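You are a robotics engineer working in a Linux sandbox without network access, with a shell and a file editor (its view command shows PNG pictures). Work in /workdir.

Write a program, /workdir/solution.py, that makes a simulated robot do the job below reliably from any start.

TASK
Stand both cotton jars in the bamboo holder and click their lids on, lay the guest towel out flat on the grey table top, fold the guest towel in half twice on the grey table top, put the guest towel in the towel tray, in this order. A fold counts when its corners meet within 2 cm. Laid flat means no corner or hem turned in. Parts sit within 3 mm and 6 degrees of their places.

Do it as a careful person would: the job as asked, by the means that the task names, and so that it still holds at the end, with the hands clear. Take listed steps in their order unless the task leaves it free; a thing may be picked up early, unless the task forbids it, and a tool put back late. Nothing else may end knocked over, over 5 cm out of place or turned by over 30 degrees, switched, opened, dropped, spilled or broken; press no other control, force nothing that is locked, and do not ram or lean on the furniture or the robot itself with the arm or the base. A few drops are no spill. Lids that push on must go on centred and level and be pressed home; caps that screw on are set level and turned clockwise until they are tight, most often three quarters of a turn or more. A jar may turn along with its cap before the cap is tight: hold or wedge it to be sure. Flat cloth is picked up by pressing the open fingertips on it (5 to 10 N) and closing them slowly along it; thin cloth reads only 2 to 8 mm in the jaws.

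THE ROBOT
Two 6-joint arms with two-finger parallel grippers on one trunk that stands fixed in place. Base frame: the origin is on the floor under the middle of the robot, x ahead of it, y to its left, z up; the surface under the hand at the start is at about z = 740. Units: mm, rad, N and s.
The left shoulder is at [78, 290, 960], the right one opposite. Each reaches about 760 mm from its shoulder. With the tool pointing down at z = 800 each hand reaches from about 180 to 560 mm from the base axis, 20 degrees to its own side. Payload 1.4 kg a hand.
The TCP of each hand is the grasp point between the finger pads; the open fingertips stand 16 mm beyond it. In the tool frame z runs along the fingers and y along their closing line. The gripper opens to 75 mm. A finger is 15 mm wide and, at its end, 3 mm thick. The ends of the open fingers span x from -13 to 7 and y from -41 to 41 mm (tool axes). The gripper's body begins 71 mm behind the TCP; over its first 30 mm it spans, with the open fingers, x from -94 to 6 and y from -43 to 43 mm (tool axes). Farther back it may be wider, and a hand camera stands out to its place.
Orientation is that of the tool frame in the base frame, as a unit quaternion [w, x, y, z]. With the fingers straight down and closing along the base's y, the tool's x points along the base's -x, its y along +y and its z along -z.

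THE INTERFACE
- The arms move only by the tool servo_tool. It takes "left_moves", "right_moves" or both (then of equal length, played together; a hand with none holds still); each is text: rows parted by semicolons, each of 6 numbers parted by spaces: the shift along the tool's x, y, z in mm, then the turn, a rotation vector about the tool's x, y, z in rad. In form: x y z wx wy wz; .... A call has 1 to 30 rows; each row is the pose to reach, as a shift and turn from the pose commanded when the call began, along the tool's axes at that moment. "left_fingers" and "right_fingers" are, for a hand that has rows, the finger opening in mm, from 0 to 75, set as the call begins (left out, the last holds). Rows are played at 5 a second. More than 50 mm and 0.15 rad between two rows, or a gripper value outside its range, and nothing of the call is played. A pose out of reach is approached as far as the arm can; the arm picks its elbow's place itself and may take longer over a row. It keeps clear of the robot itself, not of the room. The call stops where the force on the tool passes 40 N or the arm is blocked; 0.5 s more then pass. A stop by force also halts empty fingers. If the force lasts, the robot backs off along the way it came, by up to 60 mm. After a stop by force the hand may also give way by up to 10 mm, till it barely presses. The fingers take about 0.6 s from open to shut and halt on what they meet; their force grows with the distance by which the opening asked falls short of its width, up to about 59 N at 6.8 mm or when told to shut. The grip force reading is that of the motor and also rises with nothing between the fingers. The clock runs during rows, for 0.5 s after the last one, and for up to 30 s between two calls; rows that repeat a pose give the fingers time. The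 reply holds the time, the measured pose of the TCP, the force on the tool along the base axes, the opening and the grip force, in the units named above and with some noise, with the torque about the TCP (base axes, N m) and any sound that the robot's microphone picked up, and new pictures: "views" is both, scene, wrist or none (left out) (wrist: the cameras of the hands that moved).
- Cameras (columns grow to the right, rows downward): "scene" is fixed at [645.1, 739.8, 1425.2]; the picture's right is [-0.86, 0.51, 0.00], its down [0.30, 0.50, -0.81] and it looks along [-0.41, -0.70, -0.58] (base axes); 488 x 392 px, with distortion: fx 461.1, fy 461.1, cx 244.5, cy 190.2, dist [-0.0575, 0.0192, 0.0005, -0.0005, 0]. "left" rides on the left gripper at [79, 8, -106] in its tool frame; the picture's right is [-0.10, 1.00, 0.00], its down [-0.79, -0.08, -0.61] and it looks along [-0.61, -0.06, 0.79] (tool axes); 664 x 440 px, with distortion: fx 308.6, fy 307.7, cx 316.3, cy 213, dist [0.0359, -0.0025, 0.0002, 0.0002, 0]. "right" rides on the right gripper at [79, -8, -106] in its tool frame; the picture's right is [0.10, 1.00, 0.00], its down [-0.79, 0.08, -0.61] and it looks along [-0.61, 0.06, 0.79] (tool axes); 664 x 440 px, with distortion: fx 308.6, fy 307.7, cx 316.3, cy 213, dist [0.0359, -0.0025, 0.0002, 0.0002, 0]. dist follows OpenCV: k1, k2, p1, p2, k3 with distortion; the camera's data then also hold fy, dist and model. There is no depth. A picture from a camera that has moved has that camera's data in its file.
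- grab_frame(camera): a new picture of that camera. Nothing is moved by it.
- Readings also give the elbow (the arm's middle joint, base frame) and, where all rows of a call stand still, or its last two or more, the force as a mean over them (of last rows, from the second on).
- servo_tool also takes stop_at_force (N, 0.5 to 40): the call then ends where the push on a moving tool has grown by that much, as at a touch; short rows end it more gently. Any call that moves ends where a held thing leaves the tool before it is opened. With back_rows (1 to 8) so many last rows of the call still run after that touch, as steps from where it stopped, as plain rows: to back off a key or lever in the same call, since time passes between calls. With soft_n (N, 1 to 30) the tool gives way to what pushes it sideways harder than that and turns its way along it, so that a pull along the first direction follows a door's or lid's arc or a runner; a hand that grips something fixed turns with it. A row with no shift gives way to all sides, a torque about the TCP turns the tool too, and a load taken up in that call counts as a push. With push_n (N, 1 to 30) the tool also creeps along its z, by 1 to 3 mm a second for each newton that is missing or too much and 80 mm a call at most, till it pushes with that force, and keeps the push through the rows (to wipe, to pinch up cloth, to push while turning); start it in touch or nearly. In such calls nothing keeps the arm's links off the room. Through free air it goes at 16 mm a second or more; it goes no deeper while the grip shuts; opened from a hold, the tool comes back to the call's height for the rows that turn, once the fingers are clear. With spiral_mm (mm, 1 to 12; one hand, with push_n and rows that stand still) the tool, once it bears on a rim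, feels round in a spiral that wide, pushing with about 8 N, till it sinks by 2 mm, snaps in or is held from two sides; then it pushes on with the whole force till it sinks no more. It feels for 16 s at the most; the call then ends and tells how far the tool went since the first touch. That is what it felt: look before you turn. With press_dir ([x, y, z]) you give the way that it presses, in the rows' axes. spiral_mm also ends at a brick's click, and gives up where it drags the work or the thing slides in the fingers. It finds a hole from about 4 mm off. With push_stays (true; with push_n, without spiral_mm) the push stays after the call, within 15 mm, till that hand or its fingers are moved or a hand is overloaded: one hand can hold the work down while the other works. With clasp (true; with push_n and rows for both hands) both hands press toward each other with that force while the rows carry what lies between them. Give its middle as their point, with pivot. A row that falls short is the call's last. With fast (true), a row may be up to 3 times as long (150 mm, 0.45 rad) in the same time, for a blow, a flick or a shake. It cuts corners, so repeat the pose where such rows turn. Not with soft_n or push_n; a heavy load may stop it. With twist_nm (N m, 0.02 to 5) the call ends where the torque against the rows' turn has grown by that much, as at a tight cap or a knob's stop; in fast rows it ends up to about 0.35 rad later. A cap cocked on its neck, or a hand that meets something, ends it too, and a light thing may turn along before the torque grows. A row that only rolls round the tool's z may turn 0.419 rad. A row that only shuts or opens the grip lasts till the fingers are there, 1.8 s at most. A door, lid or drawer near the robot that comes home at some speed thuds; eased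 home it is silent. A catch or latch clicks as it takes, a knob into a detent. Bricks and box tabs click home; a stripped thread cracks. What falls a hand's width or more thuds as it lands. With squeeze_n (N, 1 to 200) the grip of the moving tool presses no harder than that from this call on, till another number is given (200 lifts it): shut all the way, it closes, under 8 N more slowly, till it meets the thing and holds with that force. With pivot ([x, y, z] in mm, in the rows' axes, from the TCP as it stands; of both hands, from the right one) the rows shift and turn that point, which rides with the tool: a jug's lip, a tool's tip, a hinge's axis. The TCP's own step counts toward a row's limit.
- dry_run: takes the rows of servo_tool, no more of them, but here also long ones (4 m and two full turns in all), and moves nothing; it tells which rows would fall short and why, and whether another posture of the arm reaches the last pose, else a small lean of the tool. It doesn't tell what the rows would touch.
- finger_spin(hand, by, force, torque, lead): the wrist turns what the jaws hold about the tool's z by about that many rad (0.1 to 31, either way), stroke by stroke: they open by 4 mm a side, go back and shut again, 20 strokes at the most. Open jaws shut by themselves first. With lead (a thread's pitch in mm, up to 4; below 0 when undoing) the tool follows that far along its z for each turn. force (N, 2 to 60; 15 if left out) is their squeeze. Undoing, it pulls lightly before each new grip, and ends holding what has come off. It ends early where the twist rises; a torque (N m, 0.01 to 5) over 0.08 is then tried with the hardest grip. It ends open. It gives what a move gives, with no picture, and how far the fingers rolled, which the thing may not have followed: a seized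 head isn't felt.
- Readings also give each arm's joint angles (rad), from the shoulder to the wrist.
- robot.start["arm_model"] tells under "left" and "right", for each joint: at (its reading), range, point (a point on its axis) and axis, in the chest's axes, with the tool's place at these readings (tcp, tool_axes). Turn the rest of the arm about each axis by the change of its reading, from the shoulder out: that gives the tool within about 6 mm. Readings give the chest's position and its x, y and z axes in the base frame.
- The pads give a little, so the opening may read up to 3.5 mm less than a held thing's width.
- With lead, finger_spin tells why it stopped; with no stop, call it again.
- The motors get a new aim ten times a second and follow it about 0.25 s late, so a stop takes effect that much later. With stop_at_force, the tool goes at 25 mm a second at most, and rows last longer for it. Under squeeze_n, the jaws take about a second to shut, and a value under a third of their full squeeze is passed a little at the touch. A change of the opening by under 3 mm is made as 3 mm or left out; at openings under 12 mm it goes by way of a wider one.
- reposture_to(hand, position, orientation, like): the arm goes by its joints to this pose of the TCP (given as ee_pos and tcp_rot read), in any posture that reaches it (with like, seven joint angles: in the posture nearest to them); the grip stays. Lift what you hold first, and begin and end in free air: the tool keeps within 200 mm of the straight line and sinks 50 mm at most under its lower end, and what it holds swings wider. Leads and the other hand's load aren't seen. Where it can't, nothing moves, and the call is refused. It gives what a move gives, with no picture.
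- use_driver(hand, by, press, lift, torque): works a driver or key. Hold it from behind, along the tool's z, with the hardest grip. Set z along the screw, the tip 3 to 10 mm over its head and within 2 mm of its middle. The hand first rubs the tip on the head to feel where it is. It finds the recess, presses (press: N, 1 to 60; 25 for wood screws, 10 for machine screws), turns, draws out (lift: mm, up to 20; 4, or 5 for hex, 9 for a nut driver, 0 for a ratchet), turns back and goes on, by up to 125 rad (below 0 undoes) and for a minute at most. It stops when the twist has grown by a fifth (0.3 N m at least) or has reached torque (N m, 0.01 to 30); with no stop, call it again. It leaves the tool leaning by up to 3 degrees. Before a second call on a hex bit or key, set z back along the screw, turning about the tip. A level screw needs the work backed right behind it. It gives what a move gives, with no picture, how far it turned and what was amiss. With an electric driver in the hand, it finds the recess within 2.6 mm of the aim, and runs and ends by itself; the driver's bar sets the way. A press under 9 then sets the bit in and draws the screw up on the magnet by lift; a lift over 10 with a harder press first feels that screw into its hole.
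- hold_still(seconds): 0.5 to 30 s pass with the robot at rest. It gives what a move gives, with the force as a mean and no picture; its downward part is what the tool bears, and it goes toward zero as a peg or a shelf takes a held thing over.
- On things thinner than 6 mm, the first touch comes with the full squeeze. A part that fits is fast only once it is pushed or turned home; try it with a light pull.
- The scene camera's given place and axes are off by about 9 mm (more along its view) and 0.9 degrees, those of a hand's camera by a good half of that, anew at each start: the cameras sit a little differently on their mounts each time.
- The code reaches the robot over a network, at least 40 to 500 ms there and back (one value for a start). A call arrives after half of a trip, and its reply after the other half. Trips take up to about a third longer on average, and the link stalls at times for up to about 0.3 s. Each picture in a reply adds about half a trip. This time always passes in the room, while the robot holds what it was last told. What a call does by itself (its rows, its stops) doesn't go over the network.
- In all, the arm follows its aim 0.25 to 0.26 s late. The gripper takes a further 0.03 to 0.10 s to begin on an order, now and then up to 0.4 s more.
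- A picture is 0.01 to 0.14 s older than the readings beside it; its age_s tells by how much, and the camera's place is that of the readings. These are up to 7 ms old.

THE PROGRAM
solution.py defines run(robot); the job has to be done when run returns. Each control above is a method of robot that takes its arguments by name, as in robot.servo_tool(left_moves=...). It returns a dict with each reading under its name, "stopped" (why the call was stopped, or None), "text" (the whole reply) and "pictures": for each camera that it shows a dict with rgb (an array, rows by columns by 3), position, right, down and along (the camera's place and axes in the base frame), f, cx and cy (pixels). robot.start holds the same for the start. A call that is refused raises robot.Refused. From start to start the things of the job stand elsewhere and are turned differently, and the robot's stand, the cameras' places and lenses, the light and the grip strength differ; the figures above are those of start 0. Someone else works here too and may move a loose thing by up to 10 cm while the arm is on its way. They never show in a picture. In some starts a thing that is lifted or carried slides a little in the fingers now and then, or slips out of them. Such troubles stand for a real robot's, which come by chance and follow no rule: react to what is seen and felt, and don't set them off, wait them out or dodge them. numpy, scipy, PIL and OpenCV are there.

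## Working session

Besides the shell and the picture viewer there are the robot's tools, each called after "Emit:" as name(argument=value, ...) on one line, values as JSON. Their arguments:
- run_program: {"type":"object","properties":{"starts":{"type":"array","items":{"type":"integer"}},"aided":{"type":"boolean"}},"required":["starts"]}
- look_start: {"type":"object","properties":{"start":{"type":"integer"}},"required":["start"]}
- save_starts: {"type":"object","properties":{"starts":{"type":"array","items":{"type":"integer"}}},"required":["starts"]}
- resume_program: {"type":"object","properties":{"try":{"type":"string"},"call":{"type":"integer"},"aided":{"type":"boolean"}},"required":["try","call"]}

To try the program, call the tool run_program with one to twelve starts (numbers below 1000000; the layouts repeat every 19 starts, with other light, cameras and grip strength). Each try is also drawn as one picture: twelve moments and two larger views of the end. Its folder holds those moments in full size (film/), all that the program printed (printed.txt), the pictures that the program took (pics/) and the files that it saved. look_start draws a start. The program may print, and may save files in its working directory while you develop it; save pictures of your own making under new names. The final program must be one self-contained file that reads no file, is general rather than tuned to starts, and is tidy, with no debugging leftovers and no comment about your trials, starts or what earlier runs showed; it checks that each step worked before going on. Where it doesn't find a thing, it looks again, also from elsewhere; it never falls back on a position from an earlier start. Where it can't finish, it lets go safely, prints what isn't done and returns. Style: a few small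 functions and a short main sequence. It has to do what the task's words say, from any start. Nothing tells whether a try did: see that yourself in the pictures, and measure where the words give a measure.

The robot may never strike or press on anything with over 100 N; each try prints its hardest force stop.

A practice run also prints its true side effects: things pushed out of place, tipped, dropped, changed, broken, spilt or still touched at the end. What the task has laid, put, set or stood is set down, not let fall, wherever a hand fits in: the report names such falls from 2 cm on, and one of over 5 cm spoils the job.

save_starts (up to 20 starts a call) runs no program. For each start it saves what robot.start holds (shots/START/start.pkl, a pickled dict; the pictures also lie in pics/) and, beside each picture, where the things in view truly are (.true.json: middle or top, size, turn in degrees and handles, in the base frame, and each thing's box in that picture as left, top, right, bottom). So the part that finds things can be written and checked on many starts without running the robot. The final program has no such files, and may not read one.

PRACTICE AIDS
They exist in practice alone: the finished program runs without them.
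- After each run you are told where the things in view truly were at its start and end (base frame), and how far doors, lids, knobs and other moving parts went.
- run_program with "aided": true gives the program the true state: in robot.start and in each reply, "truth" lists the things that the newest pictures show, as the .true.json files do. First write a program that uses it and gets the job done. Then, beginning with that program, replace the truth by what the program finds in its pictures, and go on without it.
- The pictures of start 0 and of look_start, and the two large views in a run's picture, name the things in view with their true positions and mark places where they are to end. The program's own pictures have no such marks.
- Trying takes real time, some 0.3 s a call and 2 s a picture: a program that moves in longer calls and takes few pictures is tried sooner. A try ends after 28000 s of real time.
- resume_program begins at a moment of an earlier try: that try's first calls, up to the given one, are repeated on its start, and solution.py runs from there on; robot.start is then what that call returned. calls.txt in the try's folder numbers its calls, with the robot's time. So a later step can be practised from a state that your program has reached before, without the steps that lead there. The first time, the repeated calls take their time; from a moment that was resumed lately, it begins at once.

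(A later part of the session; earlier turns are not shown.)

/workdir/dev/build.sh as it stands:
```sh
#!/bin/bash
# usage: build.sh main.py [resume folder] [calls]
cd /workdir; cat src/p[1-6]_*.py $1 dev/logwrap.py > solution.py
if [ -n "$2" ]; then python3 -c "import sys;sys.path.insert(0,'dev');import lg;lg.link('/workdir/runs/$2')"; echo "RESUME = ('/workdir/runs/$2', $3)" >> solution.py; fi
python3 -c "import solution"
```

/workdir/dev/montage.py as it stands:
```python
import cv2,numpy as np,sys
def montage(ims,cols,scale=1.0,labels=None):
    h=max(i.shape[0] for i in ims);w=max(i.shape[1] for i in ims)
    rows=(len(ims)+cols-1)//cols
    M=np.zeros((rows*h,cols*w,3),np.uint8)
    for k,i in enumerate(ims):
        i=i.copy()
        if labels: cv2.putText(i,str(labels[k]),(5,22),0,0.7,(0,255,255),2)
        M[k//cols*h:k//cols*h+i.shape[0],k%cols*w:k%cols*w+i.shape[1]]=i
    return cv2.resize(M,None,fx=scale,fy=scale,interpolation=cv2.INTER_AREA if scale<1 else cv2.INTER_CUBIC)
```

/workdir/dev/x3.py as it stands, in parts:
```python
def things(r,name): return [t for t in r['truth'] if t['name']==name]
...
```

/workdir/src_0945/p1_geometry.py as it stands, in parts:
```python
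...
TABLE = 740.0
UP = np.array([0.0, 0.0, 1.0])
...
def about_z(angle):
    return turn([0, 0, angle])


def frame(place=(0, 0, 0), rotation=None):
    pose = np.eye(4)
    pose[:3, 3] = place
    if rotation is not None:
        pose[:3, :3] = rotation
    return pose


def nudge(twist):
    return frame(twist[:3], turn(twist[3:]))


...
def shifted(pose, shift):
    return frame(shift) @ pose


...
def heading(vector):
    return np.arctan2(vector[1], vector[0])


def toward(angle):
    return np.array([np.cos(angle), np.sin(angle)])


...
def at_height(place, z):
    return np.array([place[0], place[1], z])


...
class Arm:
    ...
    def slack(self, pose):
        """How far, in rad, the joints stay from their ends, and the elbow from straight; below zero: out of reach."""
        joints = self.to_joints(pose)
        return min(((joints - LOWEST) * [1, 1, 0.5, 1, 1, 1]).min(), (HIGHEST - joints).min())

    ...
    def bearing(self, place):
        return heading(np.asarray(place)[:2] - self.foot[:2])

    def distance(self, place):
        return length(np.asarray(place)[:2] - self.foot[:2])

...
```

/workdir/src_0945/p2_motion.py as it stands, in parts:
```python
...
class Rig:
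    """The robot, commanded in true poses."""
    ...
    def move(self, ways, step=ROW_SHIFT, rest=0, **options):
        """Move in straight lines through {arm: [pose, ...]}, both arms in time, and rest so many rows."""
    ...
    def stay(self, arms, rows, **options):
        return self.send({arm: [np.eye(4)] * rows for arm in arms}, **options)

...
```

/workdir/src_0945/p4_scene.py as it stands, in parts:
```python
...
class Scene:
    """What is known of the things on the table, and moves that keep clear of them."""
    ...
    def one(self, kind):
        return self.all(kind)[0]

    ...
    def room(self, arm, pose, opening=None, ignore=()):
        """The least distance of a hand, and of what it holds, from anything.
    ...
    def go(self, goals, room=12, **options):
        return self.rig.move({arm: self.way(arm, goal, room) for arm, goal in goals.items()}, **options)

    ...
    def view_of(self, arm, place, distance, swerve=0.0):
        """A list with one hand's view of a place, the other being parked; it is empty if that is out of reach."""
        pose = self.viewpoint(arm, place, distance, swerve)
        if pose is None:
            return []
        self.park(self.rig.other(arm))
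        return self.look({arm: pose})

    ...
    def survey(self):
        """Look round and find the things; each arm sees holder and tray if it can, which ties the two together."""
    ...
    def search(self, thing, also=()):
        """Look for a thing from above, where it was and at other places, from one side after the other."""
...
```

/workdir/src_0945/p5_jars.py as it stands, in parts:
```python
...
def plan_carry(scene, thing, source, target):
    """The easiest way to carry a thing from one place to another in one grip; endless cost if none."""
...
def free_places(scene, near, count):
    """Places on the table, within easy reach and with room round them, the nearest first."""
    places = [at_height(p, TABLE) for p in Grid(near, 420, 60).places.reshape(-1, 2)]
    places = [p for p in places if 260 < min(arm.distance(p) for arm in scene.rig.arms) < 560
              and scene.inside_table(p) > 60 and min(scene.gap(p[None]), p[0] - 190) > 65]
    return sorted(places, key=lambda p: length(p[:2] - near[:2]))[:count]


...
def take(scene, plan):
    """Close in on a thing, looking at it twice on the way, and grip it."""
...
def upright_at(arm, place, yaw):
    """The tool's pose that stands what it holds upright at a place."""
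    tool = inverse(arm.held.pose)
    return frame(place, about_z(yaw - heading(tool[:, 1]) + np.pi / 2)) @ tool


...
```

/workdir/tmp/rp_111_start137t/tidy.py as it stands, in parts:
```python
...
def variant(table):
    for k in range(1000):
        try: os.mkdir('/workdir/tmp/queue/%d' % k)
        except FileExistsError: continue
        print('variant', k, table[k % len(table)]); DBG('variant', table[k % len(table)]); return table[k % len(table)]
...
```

Emit:
run_program(starts=[152,153,154,155,157,159,160,162,164,166,167,170], aided=false)

```text
start 152: the program ran to its end; ended at 1249 s after 521 calls; force stops 1, the hardest at 40 N; side effects: none; picture: runs/112_start152/film.png
truly, at the start (base frame, mm): bamboo holder middle [527.0, 192.0, 750.0], turned -112.0 degrees; cotton bud jar middle [230.0, 400.0, 775.0], turned 92.0 degrees; cotton pad jar middle [349.0, 171.0, 775.0], turned 56.0 degrees; bamboo lid middle [243.0, 314.0, 754.0], turned -116.0 degrees; bamboo lid middle [349.0, 297.0, 754.0], turned -87.0 degrees; guest towel middle [405.0, -76.0, 758.0], its own corners [[349.0, -105.0, 743.0], [450.0, -182.0, 743.0], [497.0, 75.0, 743.0], [314.0, -78.0, 775.0]], 33% lying open; grey table top top [538.0, -100.0, 740.0], turned -90.0 degrees; tray top [388.0, -475.0, 746.0], turned -90.0 degrees
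truly, at the end (base frame, mm): bamboo holder middle [528.0, 200.0, 750.0], turned -111.0 degrees; cotton bud jar middle [512.0, 159.0, 783.0], turned 135.0 degrees; cotton pad jar middle [543.0, 239.0, 783.0], turned 71.0 degrees; bamboo lid middle [512.0, 159.0, 826.0], turned 163.0 degrees; bamboo lid middle [543.0, 239.0, 826.0], turned -95.0 degrees; guest towel middle [415.0, -466.0, 758.0], its own corners [[526.0, -507.0, 749.0], [525.0, -505.0, 754.0], [526.0, -502.0, 760.0], [520.0, -503.0, 777.0]], 26% lying open; grey table top top [538.0, -100.0, 740.0], turned -90.0 degrees; tray top [389.0, -473.0, 746.0], turned -88.0 degrees; towel tray middle [389.0, -473.0, 752.0], turned -88.0 degrees
The corners met within 9 mm on the table and 7 mm in the tray.
The job is done.

start 153: the program ran to its end; ended at 1210 s after 431 calls; force stops 0; side effects: none; picture: runs/112_start153/film.png
truly, at the start (base frame, mm): bamboo holder middle [661.0, -259.0, 750.0], turned -36.0 degrees; cotton bud jar middle [356.0, -96.0, 775.0], turned 7.0 degrees; cotton pad jar middle [633.0, 7.0, 775.0], turned 111.0 degrees; bamboo lid middle [517.0, 49.0, 754.0], turned 102.0 degrees; bamboo lid middle [570.0, 180.0, 754.0], turned 22.0 degrees; guest towel middle [300.0, -327.0, 757.0], its own corners [[257.0, -285.0, 743.0], [215.0, -403.0, 743.0], [480.0, -371.0, 743.0], [268.0, -199.0, 752.0]], 37% lying open; grey table top top [380.0, -380.0, 740.0], turned -135.0 degrees
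truly, at the end (base frame, mm): bamboo holder middle [663.0, -262.0, 750.0], turned -48.0 degrees; cotton bud jar middle [634.0, -231.0, 783.0], turned -8.0 degrees; cotton pad jar middle [691.0, -293.0, 783.0], turned 58.0 degrees; bamboo lid middle [691.0, -293.0, 826.0], turned 38.0 degrees; bamboo lid middle [634.0, -231.0, 826.0], turned -14.0 degrees; guest towel middle [24.0, -569.0, 758.0], its own corners [[72.0, -677.0, 749.0], [76.0, -674.0, 754.0], [72.0, -678.0, 760.0], [66.0, -675.0, 774.0]], 26% lying open; grey table top top [380.0, -380.0, 740.0], turned -135.0 degrees; tray top [6.0, -550.0, 746.0], turned -135.0 degrees; towel tray middle [6.0, -550.0, 752.0], turned -135.0 degrees
The towel has not come out neat enough.
The corners met within 13 mm on the table and 8 mm in the tray.
The job is done.

start 154: the program ran to its end; ended at 678 s after 273 calls; force stops 1, the hardest at 40 N; side effects: none; picture: runs/112_start154/film.png
truly, at the start (base frame, mm): bamboo holder middle [498.0, 174.0, 750.0], turned 20.0 degrees; cotton bud jar middle [340.0, 205.0, 775.0], turned 112.0 degrees; cotton pad jar middle [276.0, 378.0, 775.0], turned 85.0 degrees; bamboo lid middle [457.0, 432.0, 754.0], turned 118.0 degrees; bamboo lid middle [314.0, 112.0, 754.0], turned 47.0 degrees; guest towel middle [356.0, -110.0, 758.0], its own corners [[307.0, -137.0, 743.0], [416.0, -202.0, 743.0], [403.0, 61.0, 743.0], [247.0, -154.0, 773.0]], 33% lying open; grey table top top [538.0, -100.0, 740.0], turned -90.0 degrees; tray top [388.0, -475.0, 746.0], turned -90.0 degrees; towel tray middle [388.0, -475.0, 752.0], turned -90.0 degrees
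truly, at the end (base frame, mm): bamboo holder middle [500.0, 179.0, 750.0], turned 14.0 degrees; cotton bud jar middle [541.0, 189.0, 783.0], turned 114.0 degrees; cotton pad jar middle [459.0, 169.0, 783.0], turned 15.0 degrees; bamboo lid middle [541.0, 189.0, 826.0], turned 83.0 degrees; bamboo lid middle [459.0, 169.0, 826.0], turned 61.0 degrees; guest towel middle [413.0, -466.0, 758.0], its own corners [[526.0, -499.0, 762.0], [520.0, -506.0, 770.0], [526.0, -504.0, 749.0], [526.0, -504.0, 756.0]], 26% lying open; grey table top top [538.0, -100.0, 740.0], turned -90.0 degrees; tray top [389.0, -474.0, 746.0], turned -88.0 degrees; towel tray middle [389.0, -474.0, 752.0], turned -88.0 degrees
The corners met within 8 mm on the table and 8 mm in the tray.
The job is done.

start 155: the program ran to its end; ended at 216 s after 73 calls; force stops 0; side effects: none; picture: runs/112_start155/film.png
truly, at the start (base frame, mm): bamboo holder middle [528.0, -135.0, 750.0], turned -165.0 degrees; cotton bud jar middle [588.0, 68.0, 775.0], turned 72.0 degrees; cotton pad jar middle [691.0, -86.0, 775.0], turned -125.0 degrees; bamboo lid middle [336.0, -29.0, 754.0], turned -161.0 degrees; bamboo lid middle [383.0, 39.0, 754.0], turned -58.0 degrees; guest towel middle [315.0, -297.0, 758.0], its own corners [[265.0, -260.0, 743.0], [259.0, -389.0, 743.0], [493.0, -296.0, 743.0], [232.0, -220.0, 779.0]], 31% lying open; grey table top top [380.0, -380.0, 740.0], turned -135.0 degrees; tray top [9.0, -540.0, 746.0], turned -135.0 degrees; towel tray middle [9.0, -540.0, 752.0], turned -135.0 degrees
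truly, at the end (base frame, mm): bamboo holder middle [528.0, -135.0, 750.0], turned -165.0 degrees; cotton bud jar middle [569.0, -123.0, 783.0], turned 56.0 degrees; cotton pad jar middle [669.0, -20.0, 765.0], turned -178.0 degrees; bamboo lid middle [336.0, -29.0, 754.0], turned -161.0 degrees; bamboo lid middle [383.0, 39.0, 754.0], turned -58.0 degrees; guest towel middle [315.0, -297.0, 758.0], its own corners [[265.0, -260.0, 743.0], [259.0, -389.0, 743.0], [493.0, -296.0, 743.0], [232.0, -220.0, 779.0]], 31% lying open; grey table top top [380.0, -380.0, 740.0], turned -135.0 degrees; towel tray middle [9.0, -540.0, 752.0], turned -135.0 degrees
Not done: the jars, their lids and the towel (the green jar is not to be found).

start 157: the program ran to its end; ended at 175 s after 63 calls; force stops 0; side effects: none; picture: runs/112_start157/film.png
truly, at the start (base frame, mm): bamboo holder middle [599.0, 333.0, 750.0], turned 74.0 degrees; cotton bud jar middle [275.0, 384.0, 775.0], turned -85.0 degrees; cotton pad jar middle [381.0, 274.0, 775.0], turned 166.0 degrees; bamboo lid middle [194.0, 399.0, 754.0], turned -8.0 degrees; bamboo lid middle [254.0, 213.0, 754.0], turned 53.0 degrees; guest towel middle [418.0, 78.0, 758.0], its own corners [[357.0, 92.0, 743.0], [402.0, -33.0, 743.0], [576.0, 176.0, 743.0], [311.0, 115.0, 768.0]], 34% lying open; grey table top top [488.0, 50.0, 740.0], turned -90.0 degrees; tray top [338.0, -325.0, 746.0], turned -90.0 degrees; towel tray middle [338.0, -325.0, 752.0], turned -90.0 degrees
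truly, at the end (base frame, mm): bamboo holder middle [599.0, 333.0, 750.0], turned 73.0 degrees; cotton bud jar middle [275.0, 384.0, 775.0], turned -85.0 degrees; cotton pad jar middle [510.0, 377.0, 765.0], turned 89.0 degrees; bamboo lid middle [194.0, 399.0, 754.0], turned -8.0 degrees; bamboo lid middle [254.0, 213.0, 754.0], turned 53.0 degrees; guest towel middle [418.0, 78.0, 758.0], its own corners [[357.0, 92.0, 743.0], [402.0, -33.0, 743.0], [576.0, 176.0, 743.0], [311.0, 115.0, 768.0]], 34% lying open; tray top [338.0, -325.0, 746.0], turned -90.0 degrees; towel tray middle [338.0, -325.0, 752.0], turned -90.0 degrees
Not done: the jars, their lids and the towel (the green jar is not to be found).

start 159: the program ran to its end; ended at 839 s after 356 calls; force stops 1, the hardest at 40 N; side effects: none; picture: runs/112_start159/film.png
truly, at the start (base frame, mm): bamboo holder middle [596.0, 190.0, 750.0], turned 65.0 degrees; cotton bud jar middle [530.0, 389.0, 775.0], turned -25.0 degrees; cotton pad jar middle [336.0, 105.0, 775.0], turned 154.0 degrees; bamboo lid middle [249.0, 41.0, 754.0], turned -154.0 degrees; bamboo lid middle [331.0, 231.0, 754.0], turned 178.0 degrees; guest towel middle [413.0, -127.0, 757.0], its own corners [[357.0, -146.0, 743.0], [448.0, -235.0, 743.0], [534.0, 9.0, 743.0], [287.0, -106.0, 770.0]], 36% lying open; grey table top top [538.0, -100.0, 740.0], turned -90.0 degrees; tray top [388.0, -475.0, 746.0], turned -90.0 degrees
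truly, at the end (base frame, mm): bamboo holder middle [592.0, 193.0, 750.0], turned 81.0 degrees; cotton bud jar middle [585.0, 152.0, 783.0], turned -61.0 degrees; cotton pad jar middle [599.0, 235.0, 783.0], turned -151.0 degrees; bamboo lid middle [599.0, 235.0, 826.0], turned -49.0 degrees; bamboo lid middle [585.0, 152.0, 826.0], turned -160.0 degrees; guest towel middle [416.0, -476.0, 757.0], its own corners [[526.0, -516.0, 756.0], [523.0, -523.0, 749.0], [518.0, -530.0, 769.0], [527.0, -526.0, 761.0]], 27% lying open; grey table top top [538.0, -100.0, 740.0], turned -90.0 degrees; tray top [389.0, -472.0, 746.0], turned -88.0 degrees; towel tray middle [389.0, -472.0, 752.0], turned -88.0 degrees
The corners met within 9 mm on the table and 10 mm in the tray.
The job is done.

start 160: the program ran to its end; ended at 963 s after 347 calls; force stops 0; side effects: none; picture: runs/112_start160/film.png
truly, at the start (base frame, mm): bamboo holder middle [527.0, -88.0, 750.0], turned 139.0 degrees; cotton bud jar middle [695.0, -165.0, 775.0], turned 123.0 degrees; cotton pad jar middle [430.0, 44.0, 775.0], turned 41.0 degrees; bamboo lid middle [619.0, -56.0, 754.0], turned 118.0 degrees; bamboo lid middle [545.0, 174.0, 754.0], turned 5.0 degrees; guest towel middle [336.0, -300.0, 758.0], its own corners [[303.0, -246.0, 743.0], [251.0, -368.0, 743.0], [497.0, -365.0, 743.0], [298.0, -191.0, 776.0]], 33% lying open; grey table top top [416.0, -345.0, 740.0], turned -135.0 degrees; tray top [45.0, -504.0, 746.0], turned -135.0 degrees; towel tray middle [45.0, -504.0, 752.0], turned -135.0 degrees
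truly, at the end (base frame, mm): bamboo holder middle [526.0, -88.0, 750.0], turned 125.0 degrees; cotton bud jar middle [501.0, -53.0, 783.0], turned 158.0 degrees; cotton pad jar middle [551.0, -122.0, 783.0], turned -6.0 degrees; bamboo lid middle [501.0, -53.0, 826.0], turned 127.0 degrees; bamboo lid middle [551.0, -122.0, 826.0], turned -54.0 degrees; guest towel middle [59.0, -523.0, 758.0], its own corners [[113.0, -634.0, 759.0], [102.0, -630.0, 766.0], [111.0, -634.0, 749.0], [114.0, -633.0, 754.0]], 26% lying open; grey table top top [416.0, -345.0, 740.0], turned -135.0 degrees; towel tray middle [40.0, -514.0, 752.0], turned -134.0 degrees
The corners met within 9 mm on the table and 13 mm in the tray.
The job is done.

start 162: the program ran to its end; ended at 947 s after 418 calls; force stops 0; side effects: none; picture: runs/112_start162/film.png
truly, at the start (base frame, mm): bamboo holder middle [490.0, 295.0, 750.0], turned 89.0 degrees; cotton bud jar middle [331.0, 301.0, 775.0], turned -62.0 degrees; cotton pad jar middle [216.0, 346.0, 775.0], turned 2.0 degrees; bamboo lid middle [185.0, 492.0, 754.0], turned 94.0 degrees; bamboo lid middle [388.0, 391.0, 754.0], turned -104.0 degrees; guest towel middle [354.0, -7.0, 758.0], its own corners [[306.0, -39.0, 743.0], [415.0, -108.0, 745.0], [418.0, 162.0, 743.0], [257.0, -40.0, 774.0]], 34% lying open; grey table top top [488.0, 0.0, 740.0], turned -90.0 degrees; towel tray middle [338.0, -375.0, 752.0], turned -90.0 degrees
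truly, at the end (base frame, mm): bamboo holder middle [495.0, 305.0, 750.0], turned 95.0 degrees; cotton bud jar middle [498.0, 261.0, 783.0], turned -68.0 degrees; cotton pad jar middle [491.0, 348.0, 783.0], turned 40.0 degrees; bamboo lid middle [491.0, 348.0, 826.0], turned 2.0 degrees; bamboo lid middle [498.0, 261.0, 826.0], turned -126.0 degrees; guest towel middle [366.0, -373.0, 758.0], its own corners [[472.0, -419.0, 749.0], [476.0, -415.0, 757.0], [476.0, -422.0, 762.0], [472.0, -421.0, 770.0]], 26% lying open; grey table top top [488.0, 0.0, 740.0], turned -90.0 degrees; tray top [337.0, -375.0, 746.0], turned -87.0 degrees; towel tray middle [337.0, -375.0, 752.0], turned -87.0 degrees
The towel has not come out neat enough.
The corners met within 12 mm on the table and 4 mm in the tray.
The job is done.

start 164: the program ran to its end; ended at 860 s after 379 calls; force stops 1, the hardest at 40 N; side effects: none; picture: runs/112_start164/film.png
truly, at the start (base frame, mm): bamboo holder middle [433.0, 368.0, 750.0], turned 116.0 degrees; cotton bud jar middle [630.0, 295.0, 775.0], turned 174.0 degrees; cotton pad jar middle [303.0, 414.0, 775.0], turned -124.0 degrees; bamboo lid middle [572.0, 474.0, 754.0], turned -154.0 degrees; bamboo lid middle [431.0, 574.0, 754.0], turned -116.0 degrees; guest towel middle [392.0, 48.0, 758.0], its own corners [[335.0, 53.0, 743.0], [379.0, -61.0, 743.0], [552.0, 129.0, 743.0], [283.0, 95.0, 768.0]], 33% lying open; grey table top top [538.0, 50.0, 740.0], turned -90.0 degrees; tray top [388.0, -325.0, 746.0], turned -90.0 degrees; towel tray middle [388.0, -325.0, 752.0], turned -90.0 degrees
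truly, at the end (base frame, mm): bamboo holder middle [435.0, 380.0, 750.0], turned 117.0 degrees; cotton bud jar middle [415.0, 418.0, 783.0], turned -166.0 degrees; cotton pad jar middle [455.0, 343.0, 783.0], turned -145.0 degrees; bamboo lid middle [415.0, 418.0, 826.0], turned -154.0 degrees; bamboo lid middle [455.0, 343.0, 826.0], turned -148.0 degrees; guest towel middle [416.0, -318.0, 758.0], its own corners [[528.0, -356.0, 760.0], [519.0, -365.0, 767.0], [528.0, -367.0, 749.0], [528.0, -359.0, 754.0]], 27% lying open; grey table top top [538.0, 50.0, 740.0], turned -90.0 degrees; tray top [392.0, -326.0, 746.0], turned -89.0 degrees; towel tray middle [392.0, -326.0, 752.0], turned -89.0 degrees
The towel has not come out neat enough.
The corners met within 17 mm on the table and 10 mm in the tray.
The job is done.

start 166: the program ran to its end; ended at 715 s after 281 calls; force stops 1, the hardest at 40 N; side effects: none; picture: runs/112_start166/film.png
truly, at the start (base frame, mm): bamboo holder middle [449.0, 291.0, 750.0], turned 106.0 degrees; cotton bud jar middle [249.0, 228.0, 775.0], turned -94.0 degrees; cotton pad jar middle [694.0, 150.0, 775.0], turned 37.0 degrees; bamboo lid middle [290.0, 355.0, 754.0], turned 132.0 degrees; bamboo lid middle [275.0, 103.0, 754.0], turned 80.0 degrees; guest towel middle [484.0, -90.0, 759.0], its own corners [[427.0, -85.0, 743.0], [477.0, -197.0, 743.0], [632.0, -8.0, 743.0], [369.0, -44.0, 761.0]], 32% lying open; tray top [388.0, -475.0, 746.0], turned -90.0 degrees; towel tray middle [388.0, -475.0, 752.0], turned -90.0 degrees
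truly, at the end (base frame, mm): bamboo holder middle [450.0, 291.0, 750.0], turned 106.0 degrees; cotton bud jar middle [462.0, 249.0, 783.0], turned -80.0 degrees; cotton pad jar middle [438.0, 333.0, 783.0], turned 58.0 degrees; bamboo lid middle [462.0, 249.0, 826.0], turned 111.0 degrees; bamboo lid middle [438.0, 333.0, 826.0], turned 129.0 degrees; guest towel middle [419.0, -479.0, 758.0], its own corners [[530.0, -521.0, 755.0], [522.0, -528.0, 749.0], [521.0, -536.0, 766.0], [530.0, -525.0, 762.0]], 27% lying open; grey table top top [538.0, -100.0, 740.0], turned -90.0 degrees; tray top [391.0, -475.0, 746.0], turned -88.0 degrees; towel tray middle [391.0, -475.0, 752.0], turned -88.0 degrees
The corners met within 8 mm on the table and 15 mm in the tray.
The job is done.

start 167: the program ran to its end; ended at 845 s after 316 calls; force stops 2, the hardest at 40 N; side effects: none; picture: runs/112_start167/film.png
truly, at the start (base frame, mm): bamboo holder middle [680.0, 36.0, 750.0], turned -77.0 degrees; cotton bud jar middle [397.0, 246.0, 775.0], turned -120.0 degrees; cotton pad jar middle [372.0, 142.0, 775.0], turned -106.0 degrees; bamboo lid middle [351.0, 371.0, 754.0], turned 48.0 degrees; bamboo lid middle [297.0, 113.0, 754.0], turned 91.0 degrees; guest towel middle [505.0, -171.0, 758.0], its own corners [[441.0, -168.0, 743.0], [499.0, -283.0, 743.0], [655.0, -65.0, 743.0], [392.0, -120.0, 764.0]], 34% lying open; grey table top top [588.0, -150.0, 740.0], turned -90.0 degrees; tray top [438.0, -525.0, 746.0], turned -90.0 degrees
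truly, at the end (base frame, mm): bamboo holder middle [685.0, 32.0, 750.0], turned -82.0 degrees; cotton bud jar middle [691.0, -9.0, 783.0], turned -163.0 degrees; cotton pad jar middle [679.0, 74.0, 783.0], turned -82.0 degrees; bamboo lid middle [691.0, -9.0, 826.0], turned -26.0 degrees; bamboo lid middle [679.0, 74.0, 826.0], turned 140.0 degrees; guest towel middle [473.0, -529.0, 758.0], its own corners [[578.0, -580.0, 755.0], [577.0, -580.0, 749.0], [565.0, -592.0, 772.0], [578.0, -586.0, 760.0]], 27% lying open; grey table top top [588.0, -150.0, 740.0], turned -90.0 degrees; tray top [441.0, -524.0, 746.0], turned -89.0 degrees; towel tray middle [441.0, -524.0, 752.0], turned -89.0 degrees
The corners met within 7 mm on the table and 14 mm in the tray.
The job is done.

start 170: the program ran to its end; ended at 1229 s after 484 calls; force stops 0; side effects: none; picture: runs/112_start170/film.png
truly, at the start (base frame, mm): bamboo holder middle [494.0, 511.0, 750.0], turned 144.0 degrees; cotton bud jar middle [327.0, 457.0, 775.0], turned -162.0 degrees; cotton pad jar middle [286.0, 268.0, 775.0], turned 21.0 degrees; bamboo lid middle [227.0, 420.0, 754.0], turned -130.0 degrees; bamboo lid middle [268.0, 570.0, 754.0], turned 47.0 degrees; guest towel middle [385.0, 127.0, 758.0], its own corners [[336.0, 100.0, 743.0], [436.0, 29.0, 743.0], [477.0, 271.0, 743.0], [287.0, 108.0, 776.0]], 32% lying open; grey table top top [488.0, 100.0, 740.0], turned -90.0 degrees; tray top [338.0, -275.0, 746.0], turned -90.0 degrees; towel tray middle [338.0, -275.0, 752.0], turned -90.0 degrees
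truly, at the end (base frame, mm): bamboo holder middle [494.0, 511.0, 750.0], turned 144.0 degrees; cotton bud jar middle [529.0, 486.0, 783.0], turned -171.0 degrees; cotton pad jar middle [460.0, 536.0, 783.0], turned 60.0 degrees; bamboo lid middle [460.0, 536.0, 826.0], turned 161.0 degrees; bamboo lid middle [529.0, 486.0, 826.0], turned 15.0 degrees; guest towel middle [366.0, -278.0, 757.0], its own corners [[478.0, -320.0, 764.0], [470.0, -324.0, 767.0], [475.0, -321.0, 749.0], [478.0, -317.0, 758.0]], 27% lying open; grey table top top [488.0, 100.0, 740.0], turned -90.0 degrees; tray top [342.0, -279.0, 746.0], turned -89.0 degrees; towel tray middle [342.0, -279.0, 752.0], turned -89.0 degrees
The towel has not come out neat enough.
The corners met within 14 mm on the table and 9 mm in the tray.
The job is done.
```

```bash
cd /workdir; for s in 155 157; do echo == $s; ls runs/112_start$s runs/112_start$s/pics | tr '\n' ' '; echo; sed -n '18,75p' runs/112_start$s/calls.txt | cut -c1-210; done
```

```text
== 155
runs/112_start155: calls.txt film film.png pics printed.txt solution.py  runs/112_start155/pics: 000_left.json 000_left.png 000_right.json 000_right.png 000_scene.json 000_scene.png 002_left.json 002_left.png 002_right.json 002_right.png 005_left.json 005_left.png 005_right.json 005_right.png 008_left.json 008_left.png 008_right.json 008_right.png 011_left.json 011_left.png 011_right.json 011_right.png 013_left.json 013_left.png 013_right.json 013_right.png 016_left.json 016_left.png 016_right.json 016_right.png 019_left.json 019_left.png 019_right.json 019_right.png 022_left.json 022_left.png 022_right.json 022_right.png 024_left.json 024_left.png 024_right.json 024_right.png 029_right.json 029_right.png 033_right.json 033_right.png 035_right.json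 035_right.png 041_right.json 041_right.png 045_left.json 045_left.png 049_right.json 049_right.png 056_right.json 056_right.png 059_right.json 059_right.png 061_right.json 061_right.png 070_right.json 070_right.png 072_right.json 072_right.png 074_right.json 074_right.png 076_right.json 076_right.png 079_right.json 079_right.png 081_right.json 081_right.png 084_right.json 084_right.png 086_right.json 086_right.png 088_right.json 088_right.png 090_right.json 090_right.png 093_right.json 093_right.png 
18 44.3 s servo_tool
19 62.8 s servo_tool
20 68.4 s servo_tool
21 69.3 s servo_tool
22 91.4 s servo_tool
23 93.5 s servo_tool
24 94.4 s servo_tool
25 96.1 s servo_tool
26 97.0 s servo_tool
27 99.7 s servo_tool
28 102.4 s servo_tool
29 106.1 s servo_tool
30 107.0 s servo_tool
31 112.4 s servo_tool
32 117.2 s servo_tool
33 118.1 s servo_tool
34 123.0 s servo_tool
35 129.2 s servo_tool
36 130.1 s servo_tool
37 134.6 s servo_tool
38 136.9 s servo_tool
39 138.6 s servo_tool
40 140.7 s servo_tool
41 141.6 s servo_tool
42 153.9 s servo_tool
43 154.8 s servo_tool
44 156.6 s servo_tool
45 157.5 s servo_tool
46 160.7 s servo_tool
47 163.4 s servo_tool
48 166.6 s servo_tool
49 168.6 s servo_tool
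50 170.7 s servo_tool
51 173.3 s servo_tool
52 174.2 s servo_tool
53 176.0 s servo_tool
54 177.0 s servo_tool
55 178.7 s servo_tool
56 179.6 s servo_tool
57 182.2 s servo_tool
58 183.3 s servo_tool
59 185.2 s servo_tool
60 186.1 s servo_tool
61 188.0 s servo_tool
62 188.9 s servo_tool
63 194.8 s servo_tool
64 195.8 s servo_tool
65 197.6 s servo_tool
66 198.6 s servo_tool
67 200.2 s servo_tool
68 201.2 s servo_tool
69 204.0 s servo_tool
70 204.9 s servo_tool
71 211.5 s servo_tool
72 212.4 s servo_tool
73 216.3 s servo_tool
== 157
runs/112_start157: calls.txt film film.png pics printed.txt solution.py  runs/112_start157/pics: 000_left.json 000_left.png 000_right.json 000_right.png 000_scene.json 000_scene.png 003_left.json 003_left.png 003_right.json 003_right.png 005_left.json 005_left.png 005_right.json 005_right.png 008_left.json 008_left.png 008_right.json 008_right.png 011_left.json 011_left.png 011_right.json 011_right.png 013_left.json 013_left.png 013_right.json 013_right.png 016_left.json 016_left.png 016_right.json 016_right.png 019_left.json 019_left.png 019_right.json 019_right.png 022_left.json 022_left.png 022_right.json 022_right.png 024_left.json 024_left.png 024_right.json 024_right.png 030_left.json 030_left.png 035_right.json 035_right.png 039_left.json 039_left.png 042_left.json 042_left.png 044_left.json 044_left.png 047_left.json 047_left.png 056_left.json 056_left.png 058_left.json 058_left.png 061_left.json 061_left.png 063_left.json 063_left.png 065_left.json 065_left.png 068_left.json 068_left.png 070_left.json 070_left.png 073_left.json 073_left.png 075_left.json 075_left.png 077_left.json 077_left.png 081_right.json 081_right.png 
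18 46.6 s servo_tool
19 65.4 s servo_tool
20 72.3 s servo_tool
21 73.8 s servo_tool
22 74.7 s servo_tool
23 80.2 s servo_tool
24 85.9 s servo_tool
25 86.8 s servo_tool
26 108.3 s servo_tool
27 111.4 s servo_tool
28 112.4 s servo_tool
29 114.8 s servo_tool
30 115.7 s servo_tool
31 118.7 s servo_tool
32 119.6 s servo_tool
33 121.3 s servo_tool
34 122.3 s servo_tool
35 125.4 s servo_tool
36 128.1 s servo_tool
37 131.2 s servo_tool
38 133.1 s servo_tool
39 135.2 s servo_tool
40 137.2 s servo_tool
41 138.1 s servo_tool
42 140.2 s servo_tool
43 141.1 s servo_tool
44 142.9 s servo_tool
45 143.9 s servo_tool
46 146.8 s servo_tool
47 147.7 s servo_tool
48 149.8 s servo_tool
49 150.7 s servo_tool
50 152.5 s servo_tool
51 153.4 s servo_tool
52 157.1 s servo_tool
53 158.0 s servo_tool
54 160.1 s servo_tool
55 161.0 s servo_tool
56 162.9 s servo_tool
57 163.8 s servo_tool
58 166.5 s servo_tool
59 167.4 s servo_tool
60 170.1 s servo_tool
61 172.0 s servo_tool
62 172.9 s servo_tool
63 175.0 s servo_tool
```

View /workdir/runs/112_start157/film.png

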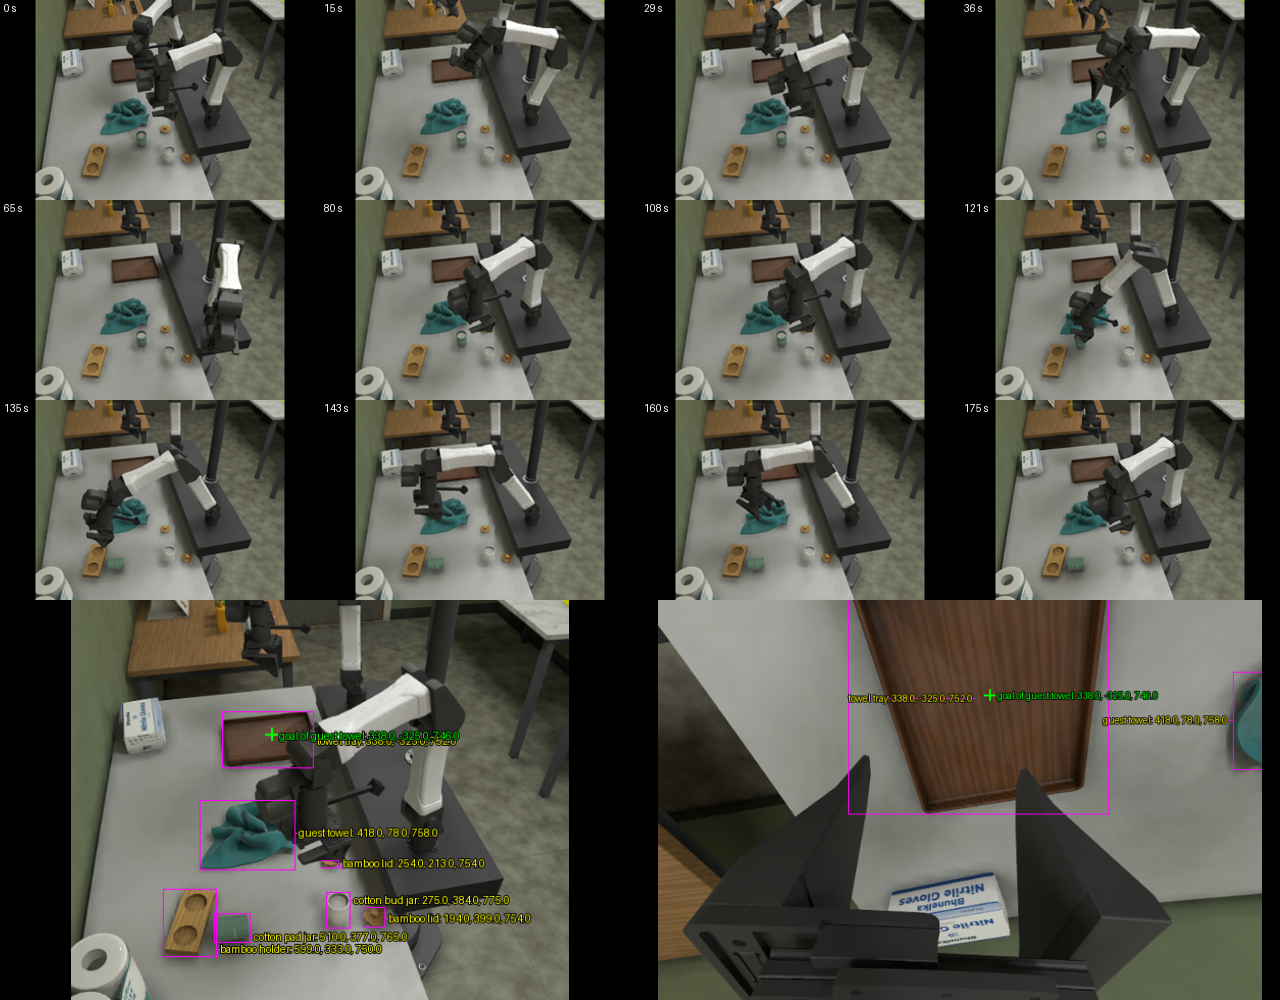

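```bash
cd /workdir; python3 - <<'E'
import sys,cv2;sys.path.insert(0,'dev')
from montage import montage
N=[('157',n) for n in ('039_left','042_left','044_left','047_left','056_left','058_left')]+[('155',n) for n in ('049_right','056_right','059_right','061_right','070_right','072_right')]
cv2.imwrite('tmp/v.png',montage([cv2.imread('runs/112_start%s/pics/%s.png'%a) for a in N],3,0.7,['%s %s'%a for a in N]))
E
grep -c DROPPED runs/*/dbg.txt | grep -v ":0" | tr '\n' ' '; echo; grep -h -A3 DROPPED runs/*/dbg.txt | cut -c1-150 | head -70
```

```text
runs/017_start11/dbg.txt:1 runs/036_start0/dbg.txt:1 runs/036_start10/dbg.txt:1 runs/036_start13/dbg.txt:1 runs/036_start7/dbg.txt:1 runs/052_start34/dbg.txt:1 runs/090_start86/dbg.txt:1 runs/111_start136/dbg.txt:2 
[40] DROPPED 0.0 
[42] lost
[44] PLAN white jar left [20.  31.3  0.7] 0.7
[46] take white jar 1.3 [317.1 455.6 740. ]
--
[26] DROPPED 20.2 {'stopped in row 8 (left hand)': 'the held thing left the tool; the commanded pose is now the measured one'}
[28] lost
[34] PLAN green jar left [20.  -8.8 -7.2] 1.7
[36] take green jar None [535.3 226.1 740. ]
--
[51] DROPPED 0.0 
[53] lost
[55] PLAN lid left [10.  25.5  5.3] 0.3
[57] take lid 0.7 [411.  468.1 740. ]
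--
[46] DROPPED 0.0 {'stopped in row 6 (left hand)': 'the held thing left the tool; the commanded pose is now the measured one'}
[48] lost
--
[85] DROPPED 33.7 
[87] lost
[89] PLAN lid left [ 30.  -83.8 -17.2] 1.6
[91] take lid 1.7 [254.3  37.3 740. ]
--
[53] DROPPED 21.2 {'stopped in row 9 (left hand)': 'the held thing left the tool; the commanded pose is now the measured one'}
[55] lost
[57] PLAN green jar left [ 30.  -23.5 -22.1] 1.9
[59] take green jar 5.0 [560.   88.3 740. ]
--
[72] DROPPED 32.8 
[74] lost
[76] PLAN lid left [ 10.  101.6   4.9] 2.1
[78] take lid 2.5 [185.3 493.1 740. ]
--
[42] DROPPED 21.5 {'stopped in row 5 (right hand)': 'the held thing left the tool; the commanded pose is now the measured one'}
[44] lost
[46] PLAN green jar right [ 55.  -11.4  19.6] 3.3
[48] take green jar 1.6 [678.5 -93.3 740. ]
--
[53] DROPPED 24.2 {'stopped in row 6 (right hand)': 'the held thing left the tool; the commanded pose is now the measured one'}
[55] lost
[57] PLAN green jar right [55.  47.8 19.6] 3.5
[59] take green jar 4.1 [696.4 -91.8 740. ]
```

View /workdir/tmp/v.png

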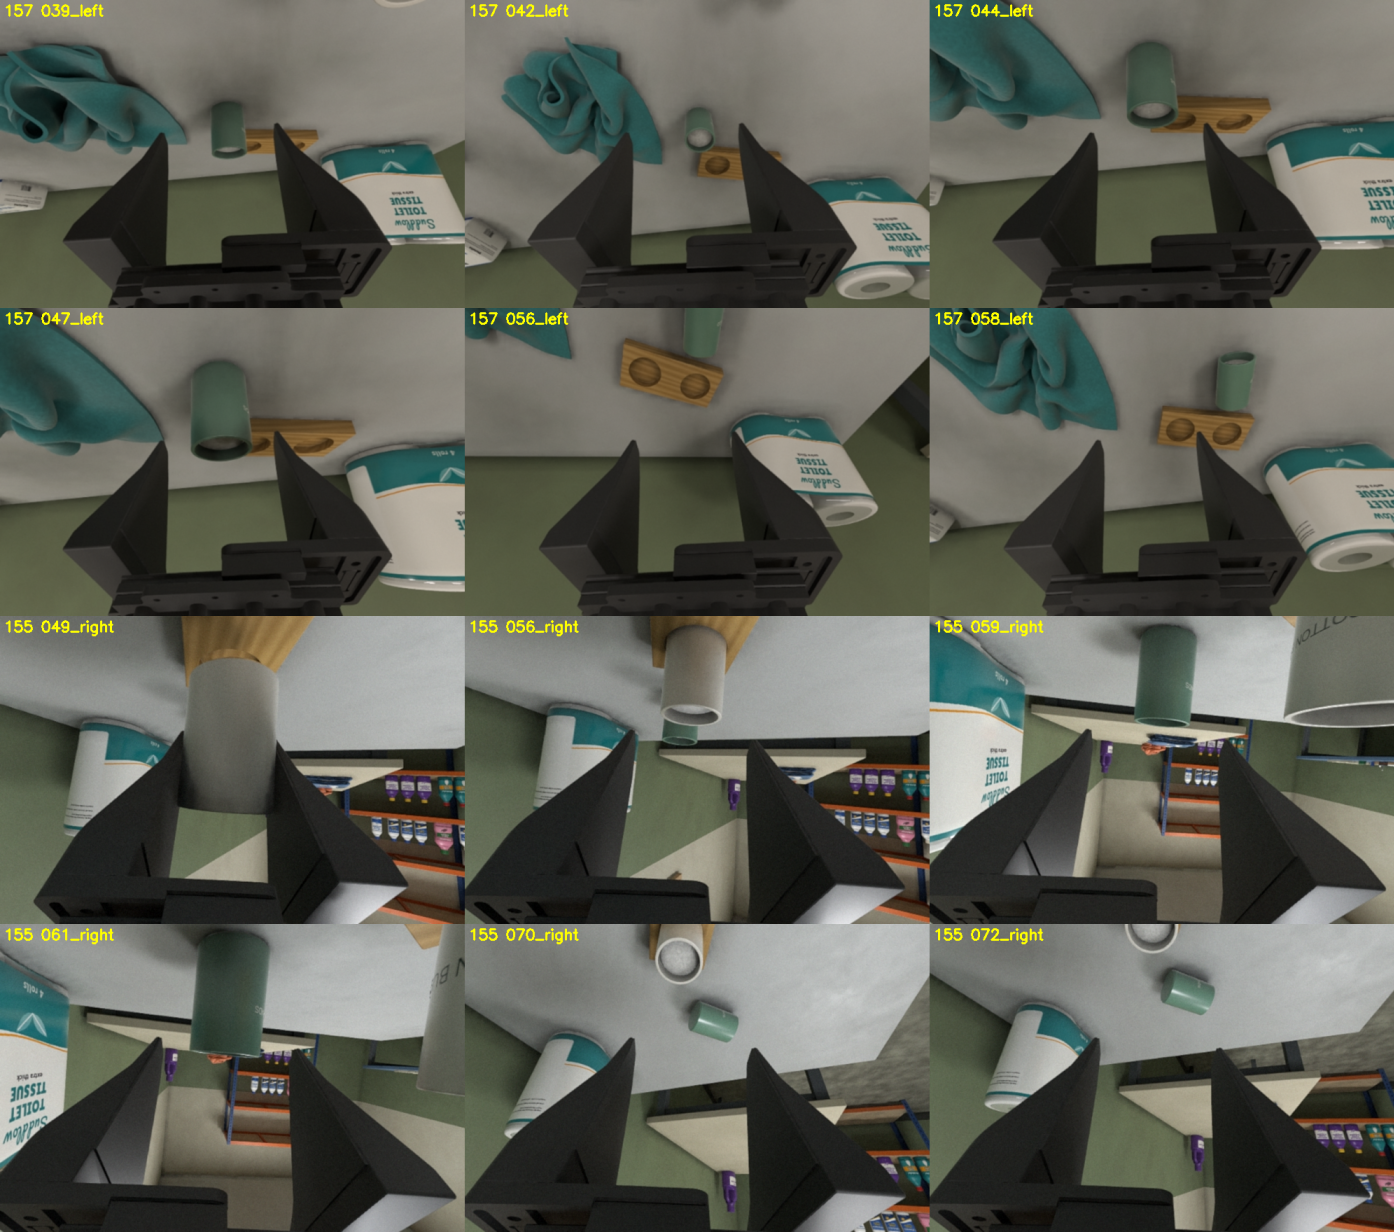

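```bash
cd /workdir; cat > dev/tip.py <<'E'
def tip(scene, kind, sign, swerve, near=None):
    """dev: let a jar fall over"""
    rig = scene.rig; jar = scene.one(kind)
    for _ in range(3):
        place = free_places(scene, jar.place if near is None else np.array(near, float), 5)[0]
        plan = plan_carry(scene, jar, jar.place, place)
        try: take(scene, plan); break
        except Lost: scene.search(jar)
    arm = plan.arm
    best = None
    for sw, ang in itertools.product((swerve, swerve / 2, 0), (sign * 0.85, -sign * 0.85, 0.75, -0.75)):
        up = upright_at(arm, place + 22 * UP, arm.bearing(place) + sw); tilted = up @ nudge([0, 0, 0, 0, ang, 0])
        if min(arm.slack(up), arm.slack(tilted)) > 0.03 and scene.room(arm, tilted) > 3: best = up, tilted; break
    scene.go({arm: shifted(best[0], 30 * UP)}, step=25); rig.move({arm: [shifted(best[1], 30 * UP), best[1]]}, 15, rest=1)
    rig.stay([arm], 5, fingers=75)
    rig.move({arm: [shifted(arm.pose, 60 * UP)]})
    arm.held, jar.pose = None, frame(at_height(arm.place, TABLE)); scene.things.append(jar)
    return jar
def true_jar(kind):
    seen = {}
    for _, _, r in LOG.log:
        for t in r.get('truth') or []: seen[t['name']] = t
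    A = np.array([seen[n]['centre'][:2] for n in ('bamboo holder', 'towel tray') if n in seen]); B = np.array([SCENE.one(k).place[:2] for k in ('holder', 'tray')])
    t = seen['cotton pad jar' if kind == 'green jar' else 'cotton bud jar']
    if len(A) < 2: return np.array(t['centre']) + np.r_[B[0] - A[0], 0], t
    R = about_z(heading(B[1] - B[0]) - heading(A[1] - A[0]))
    return (np.array(t['centre']) - np.r_[A.mean(0), 0]) @ R.T + np.r_[B.mean(0), 0], t
E
cat dev/tip.py > dev/e52.py; cat >> dev/e52.py <<'E'
def run(robot):
    scene = Scene(Rig(robot)); scene.survey(); kind, sign, swerve = variant(VARIANTS)
    jar = tip(scene, kind, sign, swerve); views = []
    arms = sorted(scene.rig.arms, key=lambda arm: arm.distance(jar.place))
    for sw in (0, 0.7, -0.7): views += scene.view_of(arms[0], jar.place + 35 * UP, 360, sw)
    c, t = true_jar(kind); print(c, t)
    for k in range(4):
        p = c + at_height(130 * toward(k * np.pi / 2 + arms[0].bearing(c)), 0)
        views += scene.view_of(arms[0], p, 280)
    pickle.dump(dict(kind=kind, guess=jar.place, true=true_jar(kind), views=[(v.arm.name, v.joints, v.opening, v.picture, v.beside) for v in views]), open('views.pkl', 'wb'))
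VARIANTS = [('white jar', 1, 0), ('white jar', -1, 0), ('green jar', 1, 1.2), ('white jar', 1, 1.3), ('white jar', -1, -1.3), ('green jar', -1, 0),
            ('white jar', 1, -0.7), ('white jar', -1, 0.7), ('green jar', 1, -0.6), ('white jar', 1, 0.4), ('white jar', -1, 1.5), ('green jar', -1, -1.3)]
E
rm -rf tmp/queue; mkdir tmp/queue; dev/build.sh dev/e52.py
```

```text
(no output)
```

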